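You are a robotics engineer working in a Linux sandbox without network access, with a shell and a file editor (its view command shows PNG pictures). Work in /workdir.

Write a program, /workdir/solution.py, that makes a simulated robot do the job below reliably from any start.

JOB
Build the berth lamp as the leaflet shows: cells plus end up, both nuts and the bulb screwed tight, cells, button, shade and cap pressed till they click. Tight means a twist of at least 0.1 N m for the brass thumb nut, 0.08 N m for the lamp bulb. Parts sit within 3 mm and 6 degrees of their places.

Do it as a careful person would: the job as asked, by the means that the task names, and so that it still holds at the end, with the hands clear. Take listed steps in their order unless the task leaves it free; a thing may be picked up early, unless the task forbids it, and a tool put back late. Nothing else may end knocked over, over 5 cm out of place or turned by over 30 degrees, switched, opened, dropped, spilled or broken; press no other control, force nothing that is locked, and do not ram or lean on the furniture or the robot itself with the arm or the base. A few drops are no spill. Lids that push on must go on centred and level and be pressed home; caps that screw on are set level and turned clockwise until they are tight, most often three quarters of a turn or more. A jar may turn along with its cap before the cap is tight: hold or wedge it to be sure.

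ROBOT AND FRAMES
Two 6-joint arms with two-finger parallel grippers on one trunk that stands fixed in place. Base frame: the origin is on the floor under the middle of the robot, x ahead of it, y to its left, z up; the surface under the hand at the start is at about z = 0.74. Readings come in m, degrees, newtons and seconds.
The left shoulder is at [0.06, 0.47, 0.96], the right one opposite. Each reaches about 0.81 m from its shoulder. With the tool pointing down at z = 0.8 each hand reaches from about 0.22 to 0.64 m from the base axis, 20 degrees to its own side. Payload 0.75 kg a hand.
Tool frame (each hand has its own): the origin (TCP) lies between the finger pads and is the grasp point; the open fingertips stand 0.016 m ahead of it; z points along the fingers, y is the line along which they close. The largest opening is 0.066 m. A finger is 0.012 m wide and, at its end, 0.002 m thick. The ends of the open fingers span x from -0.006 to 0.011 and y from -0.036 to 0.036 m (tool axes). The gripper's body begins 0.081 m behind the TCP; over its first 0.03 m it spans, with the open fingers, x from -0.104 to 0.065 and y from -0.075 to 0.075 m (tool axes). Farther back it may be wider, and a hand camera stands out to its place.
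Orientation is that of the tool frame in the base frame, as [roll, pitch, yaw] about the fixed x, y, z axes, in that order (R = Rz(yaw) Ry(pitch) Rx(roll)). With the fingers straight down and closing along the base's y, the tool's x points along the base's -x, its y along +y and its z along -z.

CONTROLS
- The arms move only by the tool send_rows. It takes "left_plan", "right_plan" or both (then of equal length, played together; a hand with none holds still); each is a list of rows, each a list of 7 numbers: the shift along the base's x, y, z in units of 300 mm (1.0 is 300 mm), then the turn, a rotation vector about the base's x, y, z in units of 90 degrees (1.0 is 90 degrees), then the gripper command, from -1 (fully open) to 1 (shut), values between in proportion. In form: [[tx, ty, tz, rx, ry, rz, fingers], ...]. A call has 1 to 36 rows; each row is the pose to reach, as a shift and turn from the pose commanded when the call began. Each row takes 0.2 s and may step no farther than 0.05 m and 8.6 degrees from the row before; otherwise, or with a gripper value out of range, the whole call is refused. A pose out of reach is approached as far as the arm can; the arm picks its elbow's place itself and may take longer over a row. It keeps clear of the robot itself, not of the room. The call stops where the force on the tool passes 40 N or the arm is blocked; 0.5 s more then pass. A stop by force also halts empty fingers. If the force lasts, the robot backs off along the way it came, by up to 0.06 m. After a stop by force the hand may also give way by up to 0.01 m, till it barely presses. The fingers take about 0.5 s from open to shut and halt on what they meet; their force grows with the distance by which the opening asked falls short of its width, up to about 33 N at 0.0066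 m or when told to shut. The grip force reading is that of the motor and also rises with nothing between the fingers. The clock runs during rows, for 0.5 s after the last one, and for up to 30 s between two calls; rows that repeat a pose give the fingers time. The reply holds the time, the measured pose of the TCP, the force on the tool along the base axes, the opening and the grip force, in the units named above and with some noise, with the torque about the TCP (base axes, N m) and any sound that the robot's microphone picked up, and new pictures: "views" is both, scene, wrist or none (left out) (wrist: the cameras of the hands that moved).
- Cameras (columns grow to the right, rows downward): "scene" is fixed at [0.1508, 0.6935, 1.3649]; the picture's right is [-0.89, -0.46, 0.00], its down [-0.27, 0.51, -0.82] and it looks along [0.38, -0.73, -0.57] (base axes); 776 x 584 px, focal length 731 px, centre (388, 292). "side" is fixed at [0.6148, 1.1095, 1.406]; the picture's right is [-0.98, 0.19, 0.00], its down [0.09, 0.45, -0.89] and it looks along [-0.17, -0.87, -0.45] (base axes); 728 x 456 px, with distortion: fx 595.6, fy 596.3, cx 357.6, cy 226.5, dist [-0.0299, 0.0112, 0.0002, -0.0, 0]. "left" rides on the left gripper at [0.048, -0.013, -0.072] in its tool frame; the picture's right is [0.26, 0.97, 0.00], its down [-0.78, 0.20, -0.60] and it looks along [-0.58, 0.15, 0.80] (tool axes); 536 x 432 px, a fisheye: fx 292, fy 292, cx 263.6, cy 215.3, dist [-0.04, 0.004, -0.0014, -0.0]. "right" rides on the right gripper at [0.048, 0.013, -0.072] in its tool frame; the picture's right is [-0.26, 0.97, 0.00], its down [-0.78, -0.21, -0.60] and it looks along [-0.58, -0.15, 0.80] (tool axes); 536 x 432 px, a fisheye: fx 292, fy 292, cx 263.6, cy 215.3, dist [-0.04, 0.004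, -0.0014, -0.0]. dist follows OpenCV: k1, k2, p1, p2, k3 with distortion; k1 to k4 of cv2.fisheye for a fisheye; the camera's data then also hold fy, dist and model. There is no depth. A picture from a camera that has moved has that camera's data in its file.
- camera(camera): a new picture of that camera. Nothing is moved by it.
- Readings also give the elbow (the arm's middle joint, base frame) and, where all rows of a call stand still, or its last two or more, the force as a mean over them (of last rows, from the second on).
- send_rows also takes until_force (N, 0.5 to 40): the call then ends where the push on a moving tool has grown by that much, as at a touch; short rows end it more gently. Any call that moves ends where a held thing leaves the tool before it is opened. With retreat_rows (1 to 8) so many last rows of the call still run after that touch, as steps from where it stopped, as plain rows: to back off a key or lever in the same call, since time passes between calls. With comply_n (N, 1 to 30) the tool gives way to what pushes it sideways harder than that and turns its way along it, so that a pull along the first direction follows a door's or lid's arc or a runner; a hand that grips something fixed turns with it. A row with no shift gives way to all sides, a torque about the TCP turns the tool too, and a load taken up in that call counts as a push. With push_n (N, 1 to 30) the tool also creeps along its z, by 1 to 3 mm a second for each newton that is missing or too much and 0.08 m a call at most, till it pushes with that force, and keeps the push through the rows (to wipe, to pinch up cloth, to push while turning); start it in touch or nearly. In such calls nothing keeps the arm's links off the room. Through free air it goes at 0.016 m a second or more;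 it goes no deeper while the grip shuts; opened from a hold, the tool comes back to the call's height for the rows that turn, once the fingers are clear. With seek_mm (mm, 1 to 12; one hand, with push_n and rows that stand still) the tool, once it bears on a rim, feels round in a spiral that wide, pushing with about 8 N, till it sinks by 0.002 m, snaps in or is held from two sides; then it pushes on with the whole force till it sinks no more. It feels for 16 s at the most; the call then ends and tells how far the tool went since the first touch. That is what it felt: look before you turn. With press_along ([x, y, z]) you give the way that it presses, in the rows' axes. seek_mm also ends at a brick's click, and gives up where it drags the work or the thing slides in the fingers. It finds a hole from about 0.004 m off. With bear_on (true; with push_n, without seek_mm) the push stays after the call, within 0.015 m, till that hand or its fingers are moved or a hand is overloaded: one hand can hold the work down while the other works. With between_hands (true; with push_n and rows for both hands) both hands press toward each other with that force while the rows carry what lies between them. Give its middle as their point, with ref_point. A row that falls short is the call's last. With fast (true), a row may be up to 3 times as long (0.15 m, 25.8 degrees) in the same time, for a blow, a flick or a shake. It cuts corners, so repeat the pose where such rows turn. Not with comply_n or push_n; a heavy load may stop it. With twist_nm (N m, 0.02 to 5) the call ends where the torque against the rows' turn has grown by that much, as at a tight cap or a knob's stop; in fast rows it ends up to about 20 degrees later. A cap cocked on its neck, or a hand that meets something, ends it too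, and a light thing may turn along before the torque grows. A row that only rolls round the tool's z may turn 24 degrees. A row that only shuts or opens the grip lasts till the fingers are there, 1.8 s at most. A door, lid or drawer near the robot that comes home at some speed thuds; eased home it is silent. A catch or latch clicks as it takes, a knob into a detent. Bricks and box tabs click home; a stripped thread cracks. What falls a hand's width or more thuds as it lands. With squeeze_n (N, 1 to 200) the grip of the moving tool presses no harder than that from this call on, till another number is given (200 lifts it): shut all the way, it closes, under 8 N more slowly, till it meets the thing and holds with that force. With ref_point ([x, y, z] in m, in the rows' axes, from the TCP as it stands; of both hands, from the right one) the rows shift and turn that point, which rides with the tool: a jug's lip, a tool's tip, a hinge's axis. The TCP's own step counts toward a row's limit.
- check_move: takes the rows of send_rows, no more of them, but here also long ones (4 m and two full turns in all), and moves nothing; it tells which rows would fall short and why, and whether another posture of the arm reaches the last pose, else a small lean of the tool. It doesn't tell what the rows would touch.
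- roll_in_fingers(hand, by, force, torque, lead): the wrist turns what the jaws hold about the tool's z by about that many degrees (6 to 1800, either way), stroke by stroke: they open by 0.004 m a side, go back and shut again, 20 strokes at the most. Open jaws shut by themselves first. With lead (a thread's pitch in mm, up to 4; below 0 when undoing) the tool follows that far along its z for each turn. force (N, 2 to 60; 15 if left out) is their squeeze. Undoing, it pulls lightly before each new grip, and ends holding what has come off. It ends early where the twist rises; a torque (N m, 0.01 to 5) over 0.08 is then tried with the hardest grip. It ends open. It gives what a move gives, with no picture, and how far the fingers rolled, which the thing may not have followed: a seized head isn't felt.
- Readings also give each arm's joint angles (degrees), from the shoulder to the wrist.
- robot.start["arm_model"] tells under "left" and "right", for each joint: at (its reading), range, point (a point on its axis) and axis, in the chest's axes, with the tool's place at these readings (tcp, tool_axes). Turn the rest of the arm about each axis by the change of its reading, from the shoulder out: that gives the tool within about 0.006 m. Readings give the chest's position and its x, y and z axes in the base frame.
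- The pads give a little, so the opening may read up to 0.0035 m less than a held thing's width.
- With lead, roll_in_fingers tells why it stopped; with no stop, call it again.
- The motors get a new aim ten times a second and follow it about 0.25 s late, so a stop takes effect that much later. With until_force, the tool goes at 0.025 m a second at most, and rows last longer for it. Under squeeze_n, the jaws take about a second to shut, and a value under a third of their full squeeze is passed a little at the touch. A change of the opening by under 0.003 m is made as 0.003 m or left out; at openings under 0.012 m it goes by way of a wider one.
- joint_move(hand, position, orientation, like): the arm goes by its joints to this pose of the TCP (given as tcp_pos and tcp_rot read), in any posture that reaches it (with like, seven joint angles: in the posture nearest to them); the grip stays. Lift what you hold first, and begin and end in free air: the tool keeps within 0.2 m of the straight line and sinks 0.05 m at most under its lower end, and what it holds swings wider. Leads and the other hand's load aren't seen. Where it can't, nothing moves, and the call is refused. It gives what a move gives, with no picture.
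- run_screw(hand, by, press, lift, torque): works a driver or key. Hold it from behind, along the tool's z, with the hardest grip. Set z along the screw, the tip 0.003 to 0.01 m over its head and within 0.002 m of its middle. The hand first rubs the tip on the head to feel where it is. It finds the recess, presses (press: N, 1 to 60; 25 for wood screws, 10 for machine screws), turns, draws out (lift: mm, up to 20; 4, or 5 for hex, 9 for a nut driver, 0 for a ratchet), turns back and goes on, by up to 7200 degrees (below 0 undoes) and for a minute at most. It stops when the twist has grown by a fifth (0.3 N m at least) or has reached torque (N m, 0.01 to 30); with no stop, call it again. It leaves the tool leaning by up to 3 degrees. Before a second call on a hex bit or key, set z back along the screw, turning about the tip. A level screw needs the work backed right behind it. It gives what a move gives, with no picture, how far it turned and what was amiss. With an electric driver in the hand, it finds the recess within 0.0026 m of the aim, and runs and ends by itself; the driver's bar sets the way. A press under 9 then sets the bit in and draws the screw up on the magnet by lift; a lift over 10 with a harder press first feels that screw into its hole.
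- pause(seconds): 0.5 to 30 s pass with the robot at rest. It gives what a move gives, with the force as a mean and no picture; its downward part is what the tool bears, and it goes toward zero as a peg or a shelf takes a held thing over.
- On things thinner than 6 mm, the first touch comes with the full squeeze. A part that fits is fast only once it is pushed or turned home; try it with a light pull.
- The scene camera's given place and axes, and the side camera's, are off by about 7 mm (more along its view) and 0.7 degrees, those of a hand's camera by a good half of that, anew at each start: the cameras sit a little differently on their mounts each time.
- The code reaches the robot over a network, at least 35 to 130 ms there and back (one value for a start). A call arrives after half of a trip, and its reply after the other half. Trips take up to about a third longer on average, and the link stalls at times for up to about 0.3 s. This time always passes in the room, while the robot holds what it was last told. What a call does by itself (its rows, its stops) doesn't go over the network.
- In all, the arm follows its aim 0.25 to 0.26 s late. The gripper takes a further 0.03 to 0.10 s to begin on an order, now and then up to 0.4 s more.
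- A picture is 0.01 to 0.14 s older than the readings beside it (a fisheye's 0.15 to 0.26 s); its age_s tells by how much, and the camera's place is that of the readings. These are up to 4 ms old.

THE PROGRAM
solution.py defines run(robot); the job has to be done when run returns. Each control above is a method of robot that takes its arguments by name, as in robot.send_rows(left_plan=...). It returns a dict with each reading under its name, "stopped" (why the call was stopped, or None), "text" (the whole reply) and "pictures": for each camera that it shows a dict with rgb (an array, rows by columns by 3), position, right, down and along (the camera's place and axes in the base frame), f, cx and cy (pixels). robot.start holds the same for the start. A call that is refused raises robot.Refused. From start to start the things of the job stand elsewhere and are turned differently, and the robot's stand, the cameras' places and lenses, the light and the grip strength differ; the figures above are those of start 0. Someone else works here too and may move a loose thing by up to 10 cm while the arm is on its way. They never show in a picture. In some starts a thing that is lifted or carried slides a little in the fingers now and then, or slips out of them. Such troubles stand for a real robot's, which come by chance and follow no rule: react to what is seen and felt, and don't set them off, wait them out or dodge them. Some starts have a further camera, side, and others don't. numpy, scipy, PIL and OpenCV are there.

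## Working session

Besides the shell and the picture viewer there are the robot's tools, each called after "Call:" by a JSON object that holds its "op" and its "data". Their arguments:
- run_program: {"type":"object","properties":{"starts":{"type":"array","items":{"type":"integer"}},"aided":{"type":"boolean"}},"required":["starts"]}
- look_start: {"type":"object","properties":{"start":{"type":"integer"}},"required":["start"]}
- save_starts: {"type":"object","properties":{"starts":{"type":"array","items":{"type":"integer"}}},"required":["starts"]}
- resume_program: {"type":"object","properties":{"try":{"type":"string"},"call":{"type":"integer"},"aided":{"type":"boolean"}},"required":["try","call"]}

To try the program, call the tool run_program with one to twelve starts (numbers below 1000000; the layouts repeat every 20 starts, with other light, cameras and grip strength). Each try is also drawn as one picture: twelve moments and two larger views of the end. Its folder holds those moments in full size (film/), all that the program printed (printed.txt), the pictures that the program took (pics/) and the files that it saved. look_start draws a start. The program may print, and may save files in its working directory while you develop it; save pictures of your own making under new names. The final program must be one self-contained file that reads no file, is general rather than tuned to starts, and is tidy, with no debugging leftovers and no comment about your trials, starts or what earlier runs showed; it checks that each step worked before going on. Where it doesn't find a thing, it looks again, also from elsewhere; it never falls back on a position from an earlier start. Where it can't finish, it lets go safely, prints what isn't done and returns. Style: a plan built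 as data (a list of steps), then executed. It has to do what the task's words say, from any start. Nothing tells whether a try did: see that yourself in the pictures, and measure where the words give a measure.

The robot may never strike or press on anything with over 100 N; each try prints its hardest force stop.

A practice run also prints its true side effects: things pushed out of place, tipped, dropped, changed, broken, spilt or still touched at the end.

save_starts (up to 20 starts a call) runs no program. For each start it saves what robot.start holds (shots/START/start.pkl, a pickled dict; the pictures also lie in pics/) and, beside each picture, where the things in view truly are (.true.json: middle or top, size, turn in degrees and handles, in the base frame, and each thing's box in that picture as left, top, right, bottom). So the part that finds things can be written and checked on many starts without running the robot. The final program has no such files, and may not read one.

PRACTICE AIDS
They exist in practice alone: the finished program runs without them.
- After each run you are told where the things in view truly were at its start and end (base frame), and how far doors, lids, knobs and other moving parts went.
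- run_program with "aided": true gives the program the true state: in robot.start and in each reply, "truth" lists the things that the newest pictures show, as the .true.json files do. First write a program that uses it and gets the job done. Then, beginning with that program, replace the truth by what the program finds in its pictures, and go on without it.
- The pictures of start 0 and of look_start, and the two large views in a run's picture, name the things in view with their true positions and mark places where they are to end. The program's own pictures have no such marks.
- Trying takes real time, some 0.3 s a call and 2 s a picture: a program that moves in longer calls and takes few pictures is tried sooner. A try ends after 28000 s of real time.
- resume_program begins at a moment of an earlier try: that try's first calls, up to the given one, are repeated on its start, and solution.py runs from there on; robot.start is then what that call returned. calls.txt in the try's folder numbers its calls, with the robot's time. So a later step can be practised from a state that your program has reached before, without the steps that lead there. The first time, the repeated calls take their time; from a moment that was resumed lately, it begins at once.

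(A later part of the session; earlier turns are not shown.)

```bash
cd /workdir; cat src/f*.py src/g*.py
```

```text
# ---------------------------------------------------------------- room to move

FINGER_SKIN = {sign: np.vstack([solids[0].skin(9 * MM), solids[1].skin(30 * MM)]) for sign, solids in FINGERS.items()}
PALM_SKIN = skin(PALM, 24 * MM)
AMPLE = 0.02


def hand_pose(point, yaw=0.0, lean=0.0, toward=0.0):
    """The tool pointing down with its camera at azimuth yaw + 180, then leaning its fingers toward an azimuth."""
    return pose(point, about(2, toward) @ about(1, -lean) @ about(2, yaw - toward) @ about(1, np.pi))


def hand_skin(gap):
    """Points on the hand, and the margin that each should keep: the farther from the fingertips, the more."""
    points = np.vstack([*(FINGER_SKIN[sign] + sign * gap / 2 * EY for sign in FINGER_SKIN), PALM_SKIN])
    return points, 0.05 * (TIP[2] - points[:, 2])


def room(poses, points, margins, obstacles):
    """For each pose, how far these points stay from the obstacles beyond their margins, up to AMPLE.

    The obstacles are bodies, each with the distance that is to be kept from it on top of that.
    """
    placed = (poses[:, None, :3, :3] @ points[..., None])[..., 0] + poses[:, None, :3, 3]
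    least = np.full(placed.shape[:2], AMPLE)
    for body, berth in obstacles:
        distance = body.distance(placed.reshape(-1, 3), AMPLE + berth + margins.max()).reshape(least.shape)
        least = np.minimum(least, distance - margins - berth)
    return least.min(1)


def crowding(clearance):
    """A cost that grows as the room shrinks, and steeply once it is used up."""
    return np.exp(-np.maximum(clearance, 0) / (2 * MM)) + (np.minimum(clearance, 0) / (0.7 * MM)) ** 2


def lean_of(poses):
    return np.arccos(np.clip(-poses[..., 2, 2], -1, 1))


class Choice:
    """Tool poses in an array with a cost each. The room around one is reckoned only when it would be the best."""

    def __init__(self, arm, poses, costs, clearance):
        self.poses, self.clearance = poses, clearance
        self.costs = costs + strain(arm.posture(poses)) + strain(arm.posture(shifted(poses, 0.04 * EZ))) / 2
        self.costs[lean_of(poses) > 62 * DEG] = np.inf
        self.checked = ~np.isfinite(self.costs)

    def check(self, row):
        """Adds the crowding to the cheapest unchecked poses of a row; False if its best pose was checked already."""
        if self.checked[row, self.costs[row].argmin()]:
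            return False
        columns = np.argsort(np.where(self.checked[row], np.inf, self.costs[row]))[:8]
        columns = columns[~self.checked[row, columns]]
        self.costs[row, columns] += crowding(self.clearance(row, self.poses[row, columns]))
        self.checked[row, columns] = True
        return True

    def best(self, row):
        return self.poses[row, self.costs[row].argmin()]


def cheapest(*choices):
    """The row whose best poses cost least together, and that cost."""
    while True:
        totals = sum(choice.costs.min(1) for choice in choices)
        row = totals.argmin()
        if not any(choice.check(row) for choice in choices):
            return row, totals[row]


class Grip:
    """A way to hold a part: the tool's pose in the part's frame."""

    def __init__(self, at, width, cost):
        self.pose, self.width, self.cost = at, width, cost
        self.opening = min(width + 10 * MM, FULL_GAP)


def grips_of(kind, most_slant=175):
    """Grips across a part, at slants to its axis up to the given one; a small part may also be taken by its ends."""
    grips = []
    for (i, height), (j, depth) in itertools.product(enumerate(kind.heights), enumerate(kind.depths)):
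        for slant in np.arange(-most_slant, most_slant + 1, 5) * DEG:
            middle = TIP if slant else TIP - 2 * MM * EX
            at = pose(height * EZ, about(1, np.pi + slant)) @ pose(depth * EZ - middle)
            grips.append(Grip(at, kind.width, 0.3 * i + 0.3 * j))
    if kind in (CELL, NUT, BUTTON) and most_slant >= 90:
        for sign in (1, -1):
            at = pose(kind.middle, about(0, sign * np.pi / 2)) @ pose(3.5 * MM * EZ - TIP)
            grips.append(Grip(at, kind.height, 1.0))
    return grips


def spun(T, count=24):
    """The pose turned about its own z in even steps, beginning with its x as upright as can be."""
    up = T[2, :3] if abs(T[2, 2]) < 0.9 else EX
    return T @ pose(rotation=about(2, azimuth(up) + np.arange(count) * 2 * np.pi / count))


class Mover(Bench):
    """Plans the hands' poses and the ways between them."""

    def __init__(self, robot):
        super().__init__(robot)
        self.busy = self.arms[0]

    def obstacles(self, arm, *apart):
        berths = {self.table: 0.3 * MM, self.board: 0.3 * MM, self.platform: 0.012}
        found = [(body, berths.get(body, 1.5 * MM if body in self.parts else 0.025)) for body in self.others(arm, *apart)]
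        return found + ([(Body(SURROUNDINGS, self.board.pose), 0)] if self.board else [])

    def clearance(self, arm, poses, gap, *apart, rise=0.0):
        """The room that the hand has at these poses, and on its way up from them."""
        obstacles = self.obstacles(arm, *apart)
        steps = np.arange(0, rise + 1e-6, 0.015)
        return np.min([room(shifted(poses, step * EZ), *hand_skin(gap), obstacles) for step in steps], 0)

    def park(self, arm):
        if not arm.parked:
            self.move(arm, hand_pose([0.28, 0.42 * arm.outward, 1.0]))
            arm.parked = True

    def stand_clear(self):
        for arm in (self.other(self.busy), self.busy):
            self.park(arm)

    def travel(self, arm, T):
        """Goes to a pose, with the other arm out of the way."""
        self.park(self.other(arm))
        self.busy, arm.parked = arm, False
        self.move(arm, T)

    def stand_by(self, arm, point):
        """Brings an arm to where its camera sees the other one work at a point."""
        arm.parked = False
        self.move(arm, self.viewpoint(arm, point, (-0.17, 0, 0.1)))

    def move(self, arm, T):
        """Goes straight up till there is room, across by the joints as high as it takes, and straight down to a pose."""
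        points, margins = hand_skin(arm.gap)
        if arm.held:
            points = np.vstack([points, apply(arm.in_hand, arm.held.kind.skin)])
            margins = np.r_[margins, np.zeros(len(arm.held.kind.skin))]
        obstacles = self.obstacles(arm)
        space = lambda postures: np.minimum(room(arm.calibration.tool(postures), points, margins, obstacles), 0.015)

        def way_up(start):
            postures = arm.posture(shifted(start, np.arange(12)[:, None] * 0.01 * EZ))
            return postures[:1 + np.argmax(space(postures) - np.isinf(strain(postures)))]

        arm.regain_aim()
        up, down, ways = way_up(arm.tool), way_up(T)[::-1], []
        for rise in np.array([0, 4, 8, 14, 22, 32]) * DEG:
            corners, way = [up[-1], up[-1] - rise * LIFT, down[0] - rise * LIFT, down[0]], [up[-1]]
            for a, b in zip(corners, corners[1:]):
                count = int(np.ceil(np.abs((b - a) / [3.5, 3, 4, 7, 7, 7.5]).max() / DEG))
                way += [a + (b - a) * k / count for k in range(1, count + 1)] + [b] * int(rise > 0)
            least = space(np.linspace(way[:-1], way[1:], 4, endpoint=False).reshape(-1, 6)).min() if way[1:] else AMPLE
            ways.append((least, way))
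            if least > space(np.array([up[-1], down[0]])).min() - 3 * MM:
                break
        arm.follow([*up[1:], *max(ways, key=lambda way: way[0])[1], *down[:-1], down[-1]])

    def viewpoint(self, arm, point, spot, along=None, lowest=0.0):
        """A pose that has a point at a spot of the tool's frame, seen aslant from above and, if given, along a line."""
        angles = np.arange(0, 360, 20) * DEG
        yaw, lean, toward = (a.ravel() for a in np.meshgrid(angles, np.array([0, 15, 30, 42]) * DEG, angles))
        poses = hand_pose(point, yaw, lean, toward) @ pose(-np.asarray(spot, float))
        sight = unit(point - (poses @ arm.calibration.mount())[:, :3, 3])
        costs = (8 * (sight[:, 2] + 0.85)) ** 2 + lean + np.where(poses[:, 2, 3] < lowest, np.inf, 0)
        costs += 0.2 * np.abs(arm.posture(poses) - arm.q).max(1) - 0.3 * sight @ unit((self.board.place - point) * [1, 1, 0])
        if along is not None:
            costs += 6 * (sight @ np.cross(EZ, along)) ** 2
        choice = Choice(arm, poses[None], costs[None], lambda _, some: self.clearance(arm, some, FULL_GAP) - 0.01)
        if cheapest(choice)[1] > 30:
            raise Failed(f'the {arm.side} hand has no room to look from')
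        return choice.best(0)

    def plan_move(self, arm, part, grips, goals, costs=0.0):
        """The best grip to take a part to one of these poses: its cost, the grip, and the tool's pose to take it."""
        holds = np.array([grip.pose for grip in grips])[:, None]
        spins = spun(part.pose)
        takes = spins @ holds
        clearance = lambda row, poses: self.clearance(arm, poses, grips[row].opening, part, rise=0.03)
        take_costs = np.array([[grip.cost] for grip in grips]) + lean_of(takes) ** 2 + (takes[..., 2, 1] / 0.25) ** 2
        if part.kind.is_round:
            puts = goals @ holds
        else:
            puts = goals @ (inverse(part.pose) @ takes).reshape(-1, 1, 4, 4)
            takes, take_costs, grips = takes.reshape(-1, 1, 4, 4), take_costs.reshape(-1, 1), np.repeat(grips, len(spins))
        take = Choice(arm, takes, take_costs, clearance)
        put = Choice(arm, puts, costs + lean_of(puts) ** 2 + (puts[..., 2, 1] / 0.25) ** 2, clearance)
        row, cost = cheapest(take, put)
        return cost, grips[row], take.best(row)

    def plan_put(self, arm, goals, costs=0.0, wound=False):
        """The best of these poses for the part in hand; if wound, one that leaves a long turn to the wrist."""
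        puts = (goals @ inverse(arm.in_hand))[None]
        costs = costs + wound * (arm.posture(puts) @ arm.roll + np.pi)
        put = Choice(arm, puts, costs + lean_of(puts) ** 2 + (puts[..., 2, 1] / 0.25) ** 2,
                     lambda _, poses: self.clearance(arm, poses, arm.gap + 10 * MM, rise=0.03))
        return put.best(cheapest(put)[0]) @ arm.in_hand


# ---------------------------------------------------------------- handling loose parts

LAMP_PLACES = np.array([(0.325, y, TABLE_Z) for y in np.arange(-0.015, 0.04, 0.002)])
HOLDER_GRIP = 22.6 * MM
SPOTS = np.array([(x, y * side, TABLE_Z) for x in (0.28, 0.32, 0.36) for y in np.arange(0.15, 0.37, 0.035)
                  for side in (1, -1)])
SURVEY = [(-0.08, 0.18), (-0.08, -0.18), (-0.17, 0.05), (-0.17, -0.05), (-0.1, 0.33), (-0.1, -0.33), (0.08, 0.25),
          (0.08, -0.25), (-0.25, 0.22), (-0.25, -0.22), (0.06, 0.04), (0.06, -0.04), (-0.25, 0.42), (-0.25, -0.42)]


class Handler(Mover):
    """Finds loose parts, takes them and sets them down."""

    def __init__(self, robot):
        super().__init__(robot)
        self.upset = False

    def arm_for(self, point):
        return self.arms[int(point[1] < 0)]

    def get_ready(self):
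        """Finds the board with the first camera that shows it, then the hands' cameras, then the parts."""
        for camera in ('scene', 'side', 'left', 'right'):
            if not self.board and camera in self.robot.start['pictures']:
                self.find_board(View(self.robot.camera(camera=camera)['pictures'][camera]))
        self.stand_clear()
        if not self.board:
            raise Failed('the parts board was not found')
        for arm in self.arms:
            self.find_mount(arm)
        for target in SURVEY[:4]:
            self.survey(self.board.place + [*target, 0])

    def survey(self, point):
        """Looks over the table around a point."""
        arm = self.arm_for(point)
        self.travel(arm, self.viewpoint(arm, point, (-0.17, 0, 0.15), lowest=0.92))
        arm.open(FULL_GAP)
        self.take_stock(self.look(arm))

    def take_stock(self, view):
        self.check_known(view)
        self.find_missing(view)

    def find(self, kind):
        """A loose part of this kind, looked at closely."""
        targets = [self.board.place + [*target, 0] for target in SURVEY]
        for _ in range(len(SURVEY) + 6):
            parts = [part for part in self.loose() if part.kind is kind]
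            if parts:
                part = min(parts, key=lambda part: (part.tilt > 0.3, norm(part.place - self.foot.place)))
                if self.inspect(part):
                    return part
                targets.insert(0, part.place)
            if targets:
                self.survey(targets.pop(0))
        raise Failed(f'no {kind.name} was found')

    def inspect(self, part):
        """Looks closely at a part, a small one that lies along its axis. Tells whether it is there."""
        arm, kind = self.arm_for(part.middle), part.kind
        along = None if np.sin(part.tilt) < 0.7 else part.pose[:3, 2]
        if along is not None and kind in (CELL, BULB):
            along = np.cross(EZ, along)
        self.travel(arm, self.viewpoint(arm, part.middle, (0, 0, 0.05 + kind.reach), along))
        arm.open(FULL_GAP)
        view = self.look(arm)
        if kind is FOOT and view.shows_lamp:
            return True
        self.touched(3 * (kind is FOOT))
        found = self.identify(kind, Evidence(view, self.others(arm, part)), view.project(part.middle), part)
        if found:
            part.move_to(found.pose)
            part.seen_from = found.seen_from
        else:
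            self.parts.remove(part)
        self.take_stock(view)
        return part in self.parts

    def best_move(self, part, grips, goals, costs=0.0):
        """The cost, the grip, the tool's pose and the arm for taking a part to one of these poses."""
        arms = [arm for arm in self.arms if part.middle[1] * arm.outward > -0.12]
        return min(((*self.plan_move(arm, part, grips, goals, costs), arm) for arm in arms), key=lambda move: move[0])

    def pick(self, arm, part, grip, take):
        """Takes a part, and lifts it a little."""
        hold = inverse(part.pose) @ take
        top = apply(part.pose, part.kind.skin)[:, 2].max()
        height = max(top - apply(take, TIP)[2] + 0.012, 0.025)
        self.travel(arm, shifted(take, height * EZ))
        arm.open(grip.opening)
        if not self.confirm(part, self.look(arm)):
            raise Failed(f'the {part.kind.name} is no longer where it was')
        arm.go(shifted(part.pose @ hold, height * EZ))
        arm.land(part.pose @ hold, TIP, 1.0, 2.0)
        arm.shut_on(grip.width, part.kind.name)
        arm.hold(part)
        arm.go(shifted(arm.tool, 0.03 * EZ), 0.006, free=False)
        self.check_load(arm)

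    def check_load(self, arm):
        """Looks how the part sits in the fingers: as it was taken, unless another pose suits the picture better."""
        view = self.look(arm)
        fit, in_hand = self.fit_load(view, arm.as_taken, 0.5, 1)
        for shift, angle, enough in ((2, 6, 0.8), (5, 20, 0.6)):
            if fit.share < enough:
                wider, slid = self.fit_load(view, arm.in_hand, shift, angle)
                if wider.share > max(fit.share + 0.08, 0.45):
                    fit, in_hand, arm.as_taken = wider, slid, slid
        if fit.share > 0.4:
            arm.in_hand = in_hand
        arm.held.pose = arm.tool @ arm.in_hand

    def withdraw(self, arm, play=10 * MM):
        arm.release(play)
        arm.go(arm.tool @ pose(-0.012 * EZ), 0.006, free=False)
        arm.go(shifted(arm.tool, 0.025 * EZ), free=False)

    def free_spots(self, part):
        """The nearest places on the table with room around them, and a cost for each."""
        others = [other for other in self.parts if other is not part]
        gaps = np.min([np.linalg.norm((SPOTS - other.middle)[:, :2], axis=1) - other.kind.reach for other in others], 0)
        costs = 4 * np.linalg.norm(SPOTS - part.middle, axis=1) + 4 * np.abs(np.abs(SPOTS[:, 1]) - 0.22)
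        costs += (np.minimum(gaps - part.kind.reach - 0.04, 0) / 0.015) ** 2
        best = np.argsort(costs)[:4]
        return SPOTS[best], costs[best]

    def resting_places(self, part):
        """Poses on the table that bring a part nearer to standing within easy reach, and a cost for each."""
        kind, goals, costs = part.kind, [], []
        for spot, cost in zip(*self.free_spots(part)):
            outward = azimuth(spot - self.arm_for(spot).chain.shoulder)
            goals += list(spun(kind.resting(np.eye(3), *spot), 12))
            costs += [cost] * 12
            for way in (np.arange(-2, 3) * 40 * DEG if kind.tumbles and part.tilt > 1 else []):
                goals += list(spun(kind.resting(about(2, outward + way) @ about(1, np.pi / 2), *spot), 4))
                costs += [cost + 8 + abs(way)] * 4
        return np.array(goals), np.array(costs)

    def stage(self, part):
        """Stands a part on a free place within easy reach, or lays it so that the next grip can."""
        goals, costs = self.resting_places(part)
        cost, grip, take, arm = self.best_move(part, grips_of(part.kind, 175 if part.kind.tumbles else 45), goals, costs)
        if cost > 60:
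            raise Failed(f'there is no room to take the {part.kind.name}')
        self.pick(arm, part, grip, take)
        self.set_down(arm)

    def set_down(self, arm):
        part = arm.held
        goal = self.plan_put(arm, *self.resting_places(part))
        self.travel(arm, shifted(goal, 0.02 * EZ) @ inverse(arm.in_hand))
        self.check_load(arm)
        arm.land(shifted(goal, -2 * MM * EZ) @ inverse(arm.in_hand), arm.in_hand[:3, 3], 3.0, 1.5, 7 * MM)
        part.pose, part.seen_from = shifted(goal, (part.place - goal[:3, 3]) * [1, 1, 0]), np.inf
        self.withdraw(arm, 14 * MM)

    def recover(self):
        """After a mishap, sets down a loose part that the hand holds, or else draws the hand back."""
        if self.upset:
            self.touched(1.5)
            if self.busy.held and not self.busy.held.carrier:
                self.set_down(self.busy)
            else:
                self.busy.release()
                self.busy.regain_aim()
                self.withdraw(self.busy)
            self.upset = False

    def lamp_place(self):
        """Where the left elbow is as much bent over the right post as the right one is over the bulb."""
        elbows = [arm.posture(hand_pose(LAMP_PLACES + offset))[:, 2]
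                  for arm, offset in zip(self.arms, ([0, -0.04, 0.095], [0, 0, 0.115]))]
        return LAMP_PLACES[np.minimum(*elbows).argmax()]

    def in_the_way(self, part, place):
        """Whether a part lies near the foot's way to a place."""
        way = np.linspace(self.foot.place, place - 0.04 * EX, 20)
        return np.linalg.norm((way - part.middle)[:, :2], axis=1).min() < 0.08 + part.kind.reach

    def fetch_foot(self):
        """Draws the heavy foot by its cell holder to where both hands reach it from straight above."""
        foot, place = self.find(FOOT), self.lamp_place()
        for _ in range(12):
            part = next((part for part in self.loose() if part.kind.tumbles and self.in_the_way(part, place)), None)
            if part and self.inspect(part) and self.in_the_way(part, place):
                self.stage(part)

        def grasp(at):
            lean = np.interp(at[0, 3], [place[0], 0.5], [12 * DEG, 42 * DEG])
            return at @ hand_pose(HOLDER_GRIP * EZ, 0, lean) @ pose(-TIP)

        arm = min(self.arms, key=lambda arm: strain(arm.posture(grasp(foot.pose))))
        self.travel(arm, shifted(grasp(foot.pose), 0.065 * EZ))
        arm.open(FOOT.width + 10 * MM)
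        for height in (0.03, 0.012):
            if not self.look(arm).shows_lamp:
                raise Failed('the lamp foot is no longer where it was')
            arm.go(shifted(grasp(foot.pose), height * EZ))
        arm.land(grasp(foot.pose), TIP, 1.5, 2.0)
        arm.shut_on(FOOT.width, FOOT.name)
        self.draw_foot(arm, place, grasp)
        self.withdraw(arm)
        arm.go(shifted(arm.tool, 0.04 * EZ))
        if not self.look(arm).shows_lamp or norm((foot.place - place)[:2]) > 0.02:
            raise Failed('the lamp foot did not come along')

    def draw_foot(self, arm, place, grasp):
        """Slides the gripped foot to a place, pulling as hard as it takes."""
        pull, self.foot_doubt = 3.0, sliding(5, 5)
        for _ in range(25):
            here = apply(arm.tool, TIP) - HOLDER_GRIP * EZ
            way = (place - here) * [1, 1, 0]
            self.foot.pose = pose(np.r_[here[:2], self.floor(here)])
            if norm(way) < 0.008 or arm.gap < FOOT.width / 2:
                break
            step = unit(way) * min(norm(way), 0.02)
            there = np.r_[(here + step)[:2], self.floor(here + step + 0.03 * EX)]
            more = arm.exerting(pull * unit(way) + 2 * EZ, TIP)
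            aims = [aim + more for aim in arm.aims(arm.line(grasp(pose(there)), 0.005))[0]]
            arm.send(aims + aims[-1:])
            gained = (apply(arm.tool, TIP) - here) @ unit(way)
            pull = np.clip(pull + (norm(step) - gained) / (4 * MM), 0, 18)
        arm.follow([arm.q], free=False)
```

```bash
cd /workdir; cat src/h*.py src/z*.py
```

```text
# ---------------------------------------------------------------- building the lamp

class Step:
    """A part's place on its base (mm), and how it is made fast there.

    The heights are those of its lower end where it meets the mouth, where it is surely inside and where it is home.
    It is pressed till it clicks, or screwed to a twist (N m) on a thread of some pitch, or just laid on.
    The hand may slant to its axis by some degrees. One that covers the lamp hides it from the hand that holds it.
    """

    def __init__(self, name, kind, base, at, heights, click=False, twist=0, pitch=0, squeeze=200, slant=0, covers=False):
        self.name, self.kind, self.base, self.at = name, kind, base, np.array([*at, 0]) * MM
        self.mouth, self.inside, self.home = np.array(heights) * MM
        self.click, self.twist, self.pitch, self.squeeze = click, twist, pitch * MM, squeeze
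        self.slant, self.covers = slant, covers


PLAN = [Step('far cell', CELL, FOOT, WELLS[0], (26.2, 23.2, 8), click=True),
        Step('middle cell', CELL, FOOT, WELLS[1], (26.2, 23.2, 8), click=True),
        Step('near cell', CELL, FOOT, WELLS[2], (26.2, 23.2, 8), click=True),
        Step('contact plate', PLATE, FOOT, (0, 0), (72.8, 61.5, 58.8), slant=25),
        Step('left nut', NUT, FOOT, POSTS[0], (72.8, 69.8, 61.6), twist=0.1, pitch=0.8),
        Step('right nut', NUT, FOOT, POSTS[1], (72.8, 69.8, 61.6), twist=0.1, pitch=0.8),
        Step('bulb', BULB, PLATE, (0, 0), (16.9, 13.9, 4.8), twist=0.08, pitch=2.5, squeeze=18),
        Step('button', BUTTON, FOOT, PIN, (28, 25, 17.5), click=True),
        Step('shade', SHADE, FOOT, (0, 0), (23.2, 21.2, 18), click=True, slant=20, covers=True),
        Step('cap', CAP, SHADE, (0, 0), (126, 123, 116), click=True, slant=20)]

ABOVE_BULB = 0.128
STROKE = 160 * DEG
TRIES = 6


class Builder(Handler):
    """Puts the parts on the lamp."""

    def __init__(self, robot):
        super().__init__(robot)
        self.placed = {}

    def site(self, step):
        """The frame along whose z the step's part goes in."""
        return self.all_of(step.base)[0].pose @ pose(step.at)

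    def height(self, step, part):
        return apply(inverse(self.site(step)), part.place)[2]

    def seat(self, step, height):
        return self.site(step) @ pose(height * EZ)

    def seats(self, step):
        return spun(self.seat(step, step.home), 24 if step.kind.is_round else 1)

    def take(self, step):
        """Takes a part with a grip that suits its step, after standing it up or bringing it nearer if need be."""
        for _ in range(5):
            part = self.find(step.kind)
            if part.tilt < 0.5:
                cost, grip, take, arm = self.best_move(part, grips_of(step.kind, step.slant), self.seats(step))
                if cost < 10:
                    self.pick(arm, part, grip, take)
                    return arm
            self.stage(part)
        raise Failed(f'the {step.kind.name} could not be taken upright')

    def watch(self, arm):
        """Looks where the part in hand is, also with the other hand's camera if that stands by."""
        self.check_load(arm)
        other = self.other(arm)
        if not other.parked:
            view, twin = self.look(other), Part(arm.held.kind, arm.held.pose)
            fit = Fit([view], [twin], {twin: spread(3, 1.5)}, self.others(other, arm.held), 3.0)
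            if fit.roughly().finely(lenience=LENIENCE).share > 0.5:
                arm.held.pose, arm.in_hand = twin.pose, inverse(arm.tool) @ twin.pose

    def insert(self, arm, step):
        """Brings the part in hand over its place and lets it sink in as far as it goes under a light push."""
        seat = inverse(self.site(step)) @ self.plan_put(arm, self.seats(step), wound=bool(step.twist))
        tool_at = lambda z: self.site(step) @ shifted(seat, (z - step.home) * EZ) @ inverse(arm.in_hand)
        self.travel(arm, tool_at(ABOVE_BULB if step.covers else step.mouth + 0.015))
        if step.covers:
            self.stand_by(self.other(arm), apply(self.site(step), 0.03 * EZ))
        self.watch(arm)
        arm.go(tool_at(step.mouth + 4 * MM), 0.004)
        for _ in range(5):
            for _ in range(2):
                self.watch(arm)
                arm.take_aim(tool_at(step.mouth), arm.in_hand[:3, 3], 0.5, 1.0, 4 * MM, 6)
            self.sink(arm, step, tool_at)
            self.watch(arm)
            if self.height(step, arm.held) < step.inside:
                return
            arm.go(tool_at(step.mouth + 4 * MM), 0.003, free=False)
        raise Failed(f'the {step.name} did not go in')

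    def sink(self, arm, step, tool_at):
        """Sets the part in hand on the mouth, feels for the way in, and lowers it till it stops."""
        point, mouth = arm.in_hand[:3, 3], apply(self.site(step), step.mouth * EZ)
        height = lambda: self.height(step, arm.held)
        self.touched()
        for depth in np.array([1, 3, 5]) * MM:
            if height() > step.mouth + 1.5 * MM:
                arm.follow([arm.lowered(point, mouth[2] - depth)], free=False)
        for _ in arm.comb(point, mouth):
            if height() < max(step.mouth - 2.5 * MM, step.inside):
                break
        for _ in range(10):
            before = height()
            arm.go(tool_at(before - 5 * MM), 0.002, free=False)
            if height() > before - 1.2 * MM:
                break

    def let_go(self, arm, step):
        """Opens the fingers around a part that is in its place."""
        arm.held.pose = self.seat(step, self.height(step, arm.held))
        arm.release()
        arm.regain_aim()
        self.touched()

    def bear_down(self, arm, point, forces):
        """Pushes harder and harder till it clicks."""
        for force in forces:
            if not arm.clicked:
                arm.push(-force * EZ, point)
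        arm.relax()
        self.touched()

    def press(self, arm, step, part):
        """Presses the part home, with the fingertips on its top if it takes more than the grip can give."""
        if arm.held:
            self.bear_down(arm, arm.in_hand[:3, 3], (7, 11, 15))
            self.let_go(arm, step)
            self.withdraw(arm)
        if not arm.clicked:
            self.measure(arm, step, part, 2)
            level, opening = step.kind.top
            touch = hand_pose(apply(part.pose, level * EZ), azimuth(-arm.tool[:3, 0])) @ pose(-TIP)
            arm.go(shifted(touch, 0.012 * EZ))
            arm.open(opening)
            arm.land(shifted(touch, -MM * EZ), TIP, 0.7, 2)
            self.bear_down(arm, TIP, (10, 15, 20, 25, 30, 35))
            arm.go(shifted(touch, 0.02 * EZ), free=False)
        if not arm.clicked:
            raise Failed(f'the {step.name} did not click')

    def measure(self, arm, step, part, rise):
        """Looks how high a part stands in its place, which is known to about rise (mm), and whether it shows there."""
        view, twin = self.look(arm), Part(part.kind, self.seat(step, self.height(step, part)))
        fit = Fit([view], [twin], {twin: spread([0.25, 0.25, rise], 0.7)}, self.others(arm, part), 3.0)
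        seen = fit.finely((6, 4, 3, 2), LENIENCE).share > 0.45
        if seen:
            part.pose = self.seat(step, self.height(step, twin))
        return seen

    def stands(self, arm, step, part):
        """Whether a part shows in its place, from where the hand is or else from a better viewpoint."""
        here, seen = arm.tool, self.measure(arm, step, part, 3)
        if not seen:
            self.travel(arm, self.viewpoint(arm, part.middle, (0, 0, 0.05 + part.kind.reach)))
            seen = self.measure(arm, step, part, 3)
            self.travel(arm, here)
        return seen

    def regrip(self, arm, step, part, angle, offset):
        """Takes a part on its thread anew, with the wrist at an angle and the part's axis by offset off the wrist's."""
        arm.open(step.kind.width + 10 * MM)
        arm.unwind(angle)
        self.measure(arm, step, part, 1)
        point = np.array([offset, 0, TIP[2]])
        level = apply(part.pose, (step.kind.heights[0] - 2 * MM) * EZ)
        T = hand_pose(level, azimuth(-arm.tool[:3, 0])) @ pose(-point)
        error = difference(arm.tool @ pose(point), T @ pose(point))
        if norm(error[:2]) > 0.7 * MM or abs(error[2]) > 2.5 * MM or norm(error[3:5]) > 1.5 * DEG:
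            arm.land(shifted(T, -MM * EZ), point, 0.6, 1.2, 4 * MM)
        arm.shut_on(step.kind.width, step.name, step.squeeze)

    def run_down(self, arm, step, part, idle):
        """Turns a part by one long stroke, and tells whether it met its seat. idle gathers the torques on the way."""
        start, gap, seated = arm.q @ arm.roll, arm.gap, False
        for torque in arm.twist(STROKE - start, 20 * DEG, step.pitch, 1.5):
            seated = torque > np.median(idle) + 0.09 or arm.gap < gap - 0.8 * MM
            if seated:
                break
            idle.append(torque)
        arm.relax()
        if arm.held:
            self.let_go(arm, step)
        else:
            part.pose = part.pose @ pose(step.pitch * (start - arm.q @ arm.roll) / (2 * np.pi) * EZ)
            self.touched(1.0)
        return seated

    def tighten(self, arm, step, part):
        """Turns a seated part till the fingers slip on it, and gives the torque that is read then."""
        self.regrip(arm, step, part, 0, 2.5 * MM)
        torques = sorted(arm.twist(42 * DEG, 7 * DEG, step.pitch, 4))
        arm.relax()
        self.touched(1.5)
        return np.mean(torques[-3:])

    def screw(self, arm, step, part):
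        """Runs the part down stroke by stroke, and tightens it on its seat."""
        idle = [0.1]
        for _ in range(16):
            if not arm.held:
                self.regrip(arm, step, part, -STROKE, 1.0 * MM)
            tight = self.run_down(arm, step, part, idle) and self.tighten(arm, step, part) > np.mean(idle) + step.twist
            if tight and self.height(step, part) < step.home + 3 * MM:
                self.withdraw(arm)
                return
        raise Failed(f'the {step.name} did not get tight on its seat')

    def lay(self, arm, step, part):
        if arm.held:
            self.let_go(arm, step)
            self.withdraw(arm)
        if not self.stands(arm, step, part) or self.height(step, part) > step.home + 3 * MM:
            raise Failed(f'the {step.name} does not lie in its place')

    def mount(self, step):
        """Does what is left of a step: takes the part, puts it in and makes it fast."""
        arm, part = self.busy, self.placed.get(step.name)
        if part and not self.stands(arm, step, part):
            self.parts.remove(self.placed.pop(step.name))
        if step.name not in self.placed:
            arm = self.take(step)
            part, arm.clicked = arm.held, False
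            self.insert(arm, step)
            part.ride_on(self.all_of(step.base)[0])
            self.placed[step.name] = part
        fasten = self.press if step.click else self.screw if step.twist else self.lay
        fasten(arm, step, part)
        part.pose = self.seat(step, step.home)

    def attempt(self, name, action):
        """Tries an action till it works, freeing the hands after each mishap. Tells whether it worked."""
        for _ in range(TRIES):
            try:
                self.recover()
                action()
                return True
            except (Failed, self.robot.Refused, np.linalg.LinAlgError) as mishap:
                print(f'While {name}: {mishap}.')
                self.upset = True
        return False


def run(robot):
    builder = Builder(robot)
    tasks = [('finding the parts', builder.get_ready), ('bringing the foot within reach', builder.fetch_foot),
             *((f'fitting the {step.name}', functools.partial(builder.mount, step)) for step in PLAN)]
    while tasks and builder.attempt(*tasks[0]):
        tasks.pop(0)
    builder.attempt('taking the hands away', builder.stand_clear)
    print('Not done: ' + ', '.join(name for name, _ in tasks) + '.' if tasks else 'The lamp is built.')


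# ---------------------------------------------------------------- dev harness
import pickle, time, os, traceback
np.set_printoptions(precision=2, suppress=True, linewidth=200)
U = np.repeat([MM, DEG], 3)


class Recorder:
    def __init__(s, robot):
        s.robot, s.start, s.Refused, s.n, s.log, s.t = robot, robot.start, robot.Refused, 0, [], robot.start['time_s']
        s.truth = robot.start.get('truth')

    def __getattr__(s, name):
        def call(**a):
            s.n += 1
            r = getattr(s.robot, name)(**a)
            s.t = r.get('time_s', s.t); s.truth = r.get('truth') or s.truth
            s.log.append({**{k: v for k, v in r.items() if k not in ('pictures', 'truth')}, 'call': name, 'args': a, 'n': s.n})
            return r
        return call

    def __reduce__(s):
        return (int, (0,))


DETAIL = open('detail.txt', 'w')
def note(*a):
    print('[%d %.0fs]' % (REC.n, REC.t), *a, file=DETAIL, flush=True)
def say(*a):
    note(*a); print('[%d %.0fs]' % (REC.n, REC.t), *a)
def extras(r):
    return {k: v for k, v in r.items() if not k.startswith(('left_', 'right_', 'chest', 'left joints', 'right joints', 'truth', 'text', 'pictures', 'time_s', 'arm_model', 'stopped in')) and v is not None}
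def show(arm, tag):
    note(tag, arm.side, 'tcp', arm.tool[:3, 3] / MM, 'F', np.array(arm.reply[arm.side + '_contact_force']), 'gap %.1f' % (arm.gap / MM), extras(arm.reply))

FITS = []
_finely = Fit.finely
def finely(s, *a, **k):
    _finely(s, *a, **k)
    v = s.views[-1]
    FITS.append(dict(n=REC.n, pose=v.pose, grey=v.grey, share=s.share, hits=s.hits, edges=s.edges,
                     bodies=[(b.solids, b.pose) for b in s.bodies], others=[(b.solids, b.pose) for b in s.others],
                     riders=[(b.solids, b.pose) for b in v.riders]))
    return s
Fit.finely = finely


def plain(x):
    if isinstance(x, Solid):
        return {'class': type(x).__name__, **{k: plain(v) for k, v in vars(x).items()}}
    if isinstance(x, dict):
        return {k: plain(v) for k, v in x.items()}
    if isinstance(x, (list, tuple)):
        return type(x)(plain(v) for v in x)
    return x


import io
class Saver(pickle.Pickler):
    def persistent_id(s, o):
        if isinstance(o, Recorder): return 'REC'
        if isinstance(o, type) and globals().get(o.__name__) is o: return o.__name__
        return SHARED.get(id(o))
class Loader(pickle.Unpickler):
    def persistent_load(s, name): return REC if name == 'REC' else globals()[name]
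SHARED = {id(v): k for k, v in list(globals().items()) if k.isupper() and (isinstance(v, list) and v and isinstance(v[0], Solid) or type(v).__name__ == 'Kind')}
def dump(o, name):
    with open(name, 'wb') as f: Saver(f).dump(o)
def checkpoint(bench, tag):
    dump(bench, 'state_%d.pkl' % REC.n); note('CHECKPOINT', tag)
def resume(path):
    bench = Loader(open(path, 'rb')).load(); REC.n = int(path.split('_')[-1][:-4])
    if not hasattr(bench, 'placed'):
        bench.placed = {s.name: p for s, p in zip(PLAN, [p for p in bench.parts if p.carrier])}; bench.upset = False
        bench.busy = next((a for a in bench.arms if not a.parked), bench.arms[0])
        for a in bench.arms: a.clicked = False
    for a in bench.arms:
        if not hasattr(a, 'commanded'): a.lose_aim(); a.friction = Friction(); a.regain_aim()
    return bench
def true_things():
    T = {}
    for t in REC.truth or []: T[t['name'], tuple(t.get('centre', ()))] = t
    return [t for t in T.values() if 'yaw' in t]

MOVES = []
_learn = Friction.learn
def learn(s, aim, q, directions):
    MOVES.append((REC.n, id(s), aim, q, directions, s.state.copy(), aim - s.aim(q, directions))); _learn(s, aim, q, directions)
Friction.learn = learn

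LOOKS = {}
_picture = Bench.picture
def picture(s, arm):
    f = io.BytesIO(); Saver(f).dump(s); LOOKS[REC.n + 1] = (f.getvalue(), arm.side, true_things())
    v = _picture(s, arm); v.n = REC.n; return v
Bench.picture = picture

_register = Bench.register
def register(s, view, *a):
    before = view.arm.tool; f = _register(s, view, *a)
    note('   look', view.arm.side, 'share %.2f' % f.share, 'board %d/%d lamp %d/%d' % (f.hits[0], f.edges[0], f.hits[1:].sum(), f.edges[1:].sum()), 'corr', difference(view.arm.tool, before) / U, *(['foot', s.foot.place / MM, '%.1f' % (azimuth(s.foot.pose[:3, 0]) / DEG)] if s.foot else []))
    return f
Bench.register = register


_confirm = Bench.confirm
def confirm(s, part, view):
    before = part.pose; ok = _confirm(s, part, view); note('   confirm', ok, difference(part.pose, before) / U); return ok
Bench.confirm = confirm
_take_aim = Arm.take_aim
def take_aim(s, T, point, *a, **k):
    n = REC.n; ok = _take_aim(s, T, point, *a, **k)
    note('   aim', ok, 'tries', REC.n - n, difference(s.calibration.tool(s.lowered(point, apply(T, point)[2])) @ pose(point), T @ pose(point)) / U); return ok
Arm.take_aim = take_aim


def wrap_method(cls, name, after=None, before=None):
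    f = getattr(cls, name)
    def g(s, *a, **k):
        b = before(s, *a, **k) if before else None
        r = f(s, *a, **k)
        if after: after(s, r, b, *a, **k)
        return r
    setattr(cls, name, g)
def wrap_steps(cls, name, each):
    f = getattr(cls, name)
    def g(s, *a, **k):
        for r in f(s, *a, **k):
            each(s, r, *a, **k); yield r
    setattr(cls, name, g)
short = lambda step: step.kind.name[-3:]
wrap_method(Handler, 'best_move', lambda s, r, b, part, *a: note('plan', part.kind.name, part.middle / MM, 'tilt %.0f' % (part.tilt / DEG), r[3].side, 'cost %.1f lean %.0f' % (r[0], lean_of(r[2]) / DEG)))
wrap_method(Handler, 'stage', before=lambda s, part: note('stage', part.kind.name))
wrap_method(Handler, 'set_down', before=lambda s, arm: note('set down', arm.held.kind.name))
wrap_method(Handler, 'survey', lambda s, r, b, p: note('survey', p / MM, 'missing', [k.name for k in s.missing()]))
wrap_method(Handler, 'inspect', lambda s, r, b, p: note('inspect', p.kind.name, r, p.middle / MM, 'tilt %.0f' % (p.tilt / DEG), 'moved', (p.middle - b) / MM), lambda s, p: p.middle)
wrap_method(Handler, 'lamp_place', lambda s, r, b: note('lamp place', r / MM))
wrap_method(Handler, 'fetch_foot', lambda s, r, b: (say('foot', s.foot.place / MM, true_foot()), checkpoint(s, 'foot')))
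wrap_method(Arm, 'shut_on', lambda s, r, b, w, name, *a: show(s, 'shut on ' + name))
wrap_method(Bench, 'fit_load', lambda s, r, b, v, h, shift, angle: note('   load', shift, 'share %.2f' % r[0].share, r[0].hits, 'moved', difference(r[1], v.arm.in_hand) / U))
wrap_method(Builder, 'watch', lambda s, r, b, arm: note('   watched', apply(inverse(s.foot.pose), arm.held.place) / MM, 'tilt %.1f' % (arm.held.tilt / DEG), truth_of(arm.held.kind.name[-3:])[-3:]))
wrap_steps(Arm, 'comb', lambda s, r, point, middle, *a: note('      comb', (apply(s.tool, point) - middle) / MM))
wrap_steps(Arm, 'twist', lambda s, r, angle, pace, *a: note('      tq%d %.2f gap %.1f' % (round(pace / DEG), r, s.gap / MM), s.tool[:3, 3] / MM, s.reply.get('heard') or ''))
wrap_method(Builder, 'sink', lambda s, r, b, arm, step, f: note('   sunk', step.name, apply(inverse(s.site(step)), arm.held.place) / MM))
wrap_method(Builder, 'take', lambda s, r, b, step: checkpoint(s, 'taken ' + step.name))
wrap_method(Arm, 'push', lambda s, r, b, force, point: show(s, 'push %.0f' % norm(force)))
wrap_method(Builder, 'measure', lambda s, r, b, arm, step, part, rise: note('   measured', step.name, r, '%.1f share %.2f' % (s.height(step, part) / MM, FITS[-1]['share']), truth_of(short(step))[-3:], true_foot()))
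wrap_method(Builder, 'tighten', lambda s, r, b, arm, step, part: say('   twist %.2f' % r))
wrap_method(Builder, 'mount', lambda s, r, b, step: (say(step.name, '%.1f' % (s.height(step, s.placed[step.name]) / MM), *truth_of(short(step))[-1:]), checkpoint(s, 'done ' + step.name)))
_init = Failed.__init__
def failed(s, text): note('FAILED', text); print('[%d]' % REC.n, end=' '); _init(s, text)
Failed.__init__ = failed

_run = run
def run(robot):
    global REC
    REC = Recorder(robot); t0 = time.process_time()
    try:
        (globals().get('experiment') or _run)(REC)
    except Exception:
        print(traceback.format_exc()[-900:]); note(traceback.format_exc())
    finally:
        pickle.dump(REC.log, open('log.pkl', 'wb')); dump(FITS, 'fits.pkl'); dump(MOVES, 'moves.pkl'); dump(LOOKS, 'looks.pkl'); note('cpu', time.process_time() - t0)


def truth_of(name):
    T = true_things(); f = [t for t in T if t['name'] == 'lamp foot']
    if not f: return []
    R = about(2, (f[0]['yaw'] + 90) * DEG); o = np.array(f[0]['centre']) * 1000 + R @ [15, 0, -37]
    return [(*((np.array(t['centre']) * 1000 - o) @ R).round().astype(int).tolist(), t['tilt'], int(t['yaw'])) for t in T if t['name'].endswith(name) and norm((np.array(t['centre']) * 1000 - o)[:2]) < 90]


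def true_foot():
    return [(*(np.array(t['centre'][:2]) * 1000).round().astype(int).tolist(), int(t['yaw']) + 90, t['tilt']) for t in true_things() if t['name'] == 'lamp foot']
```

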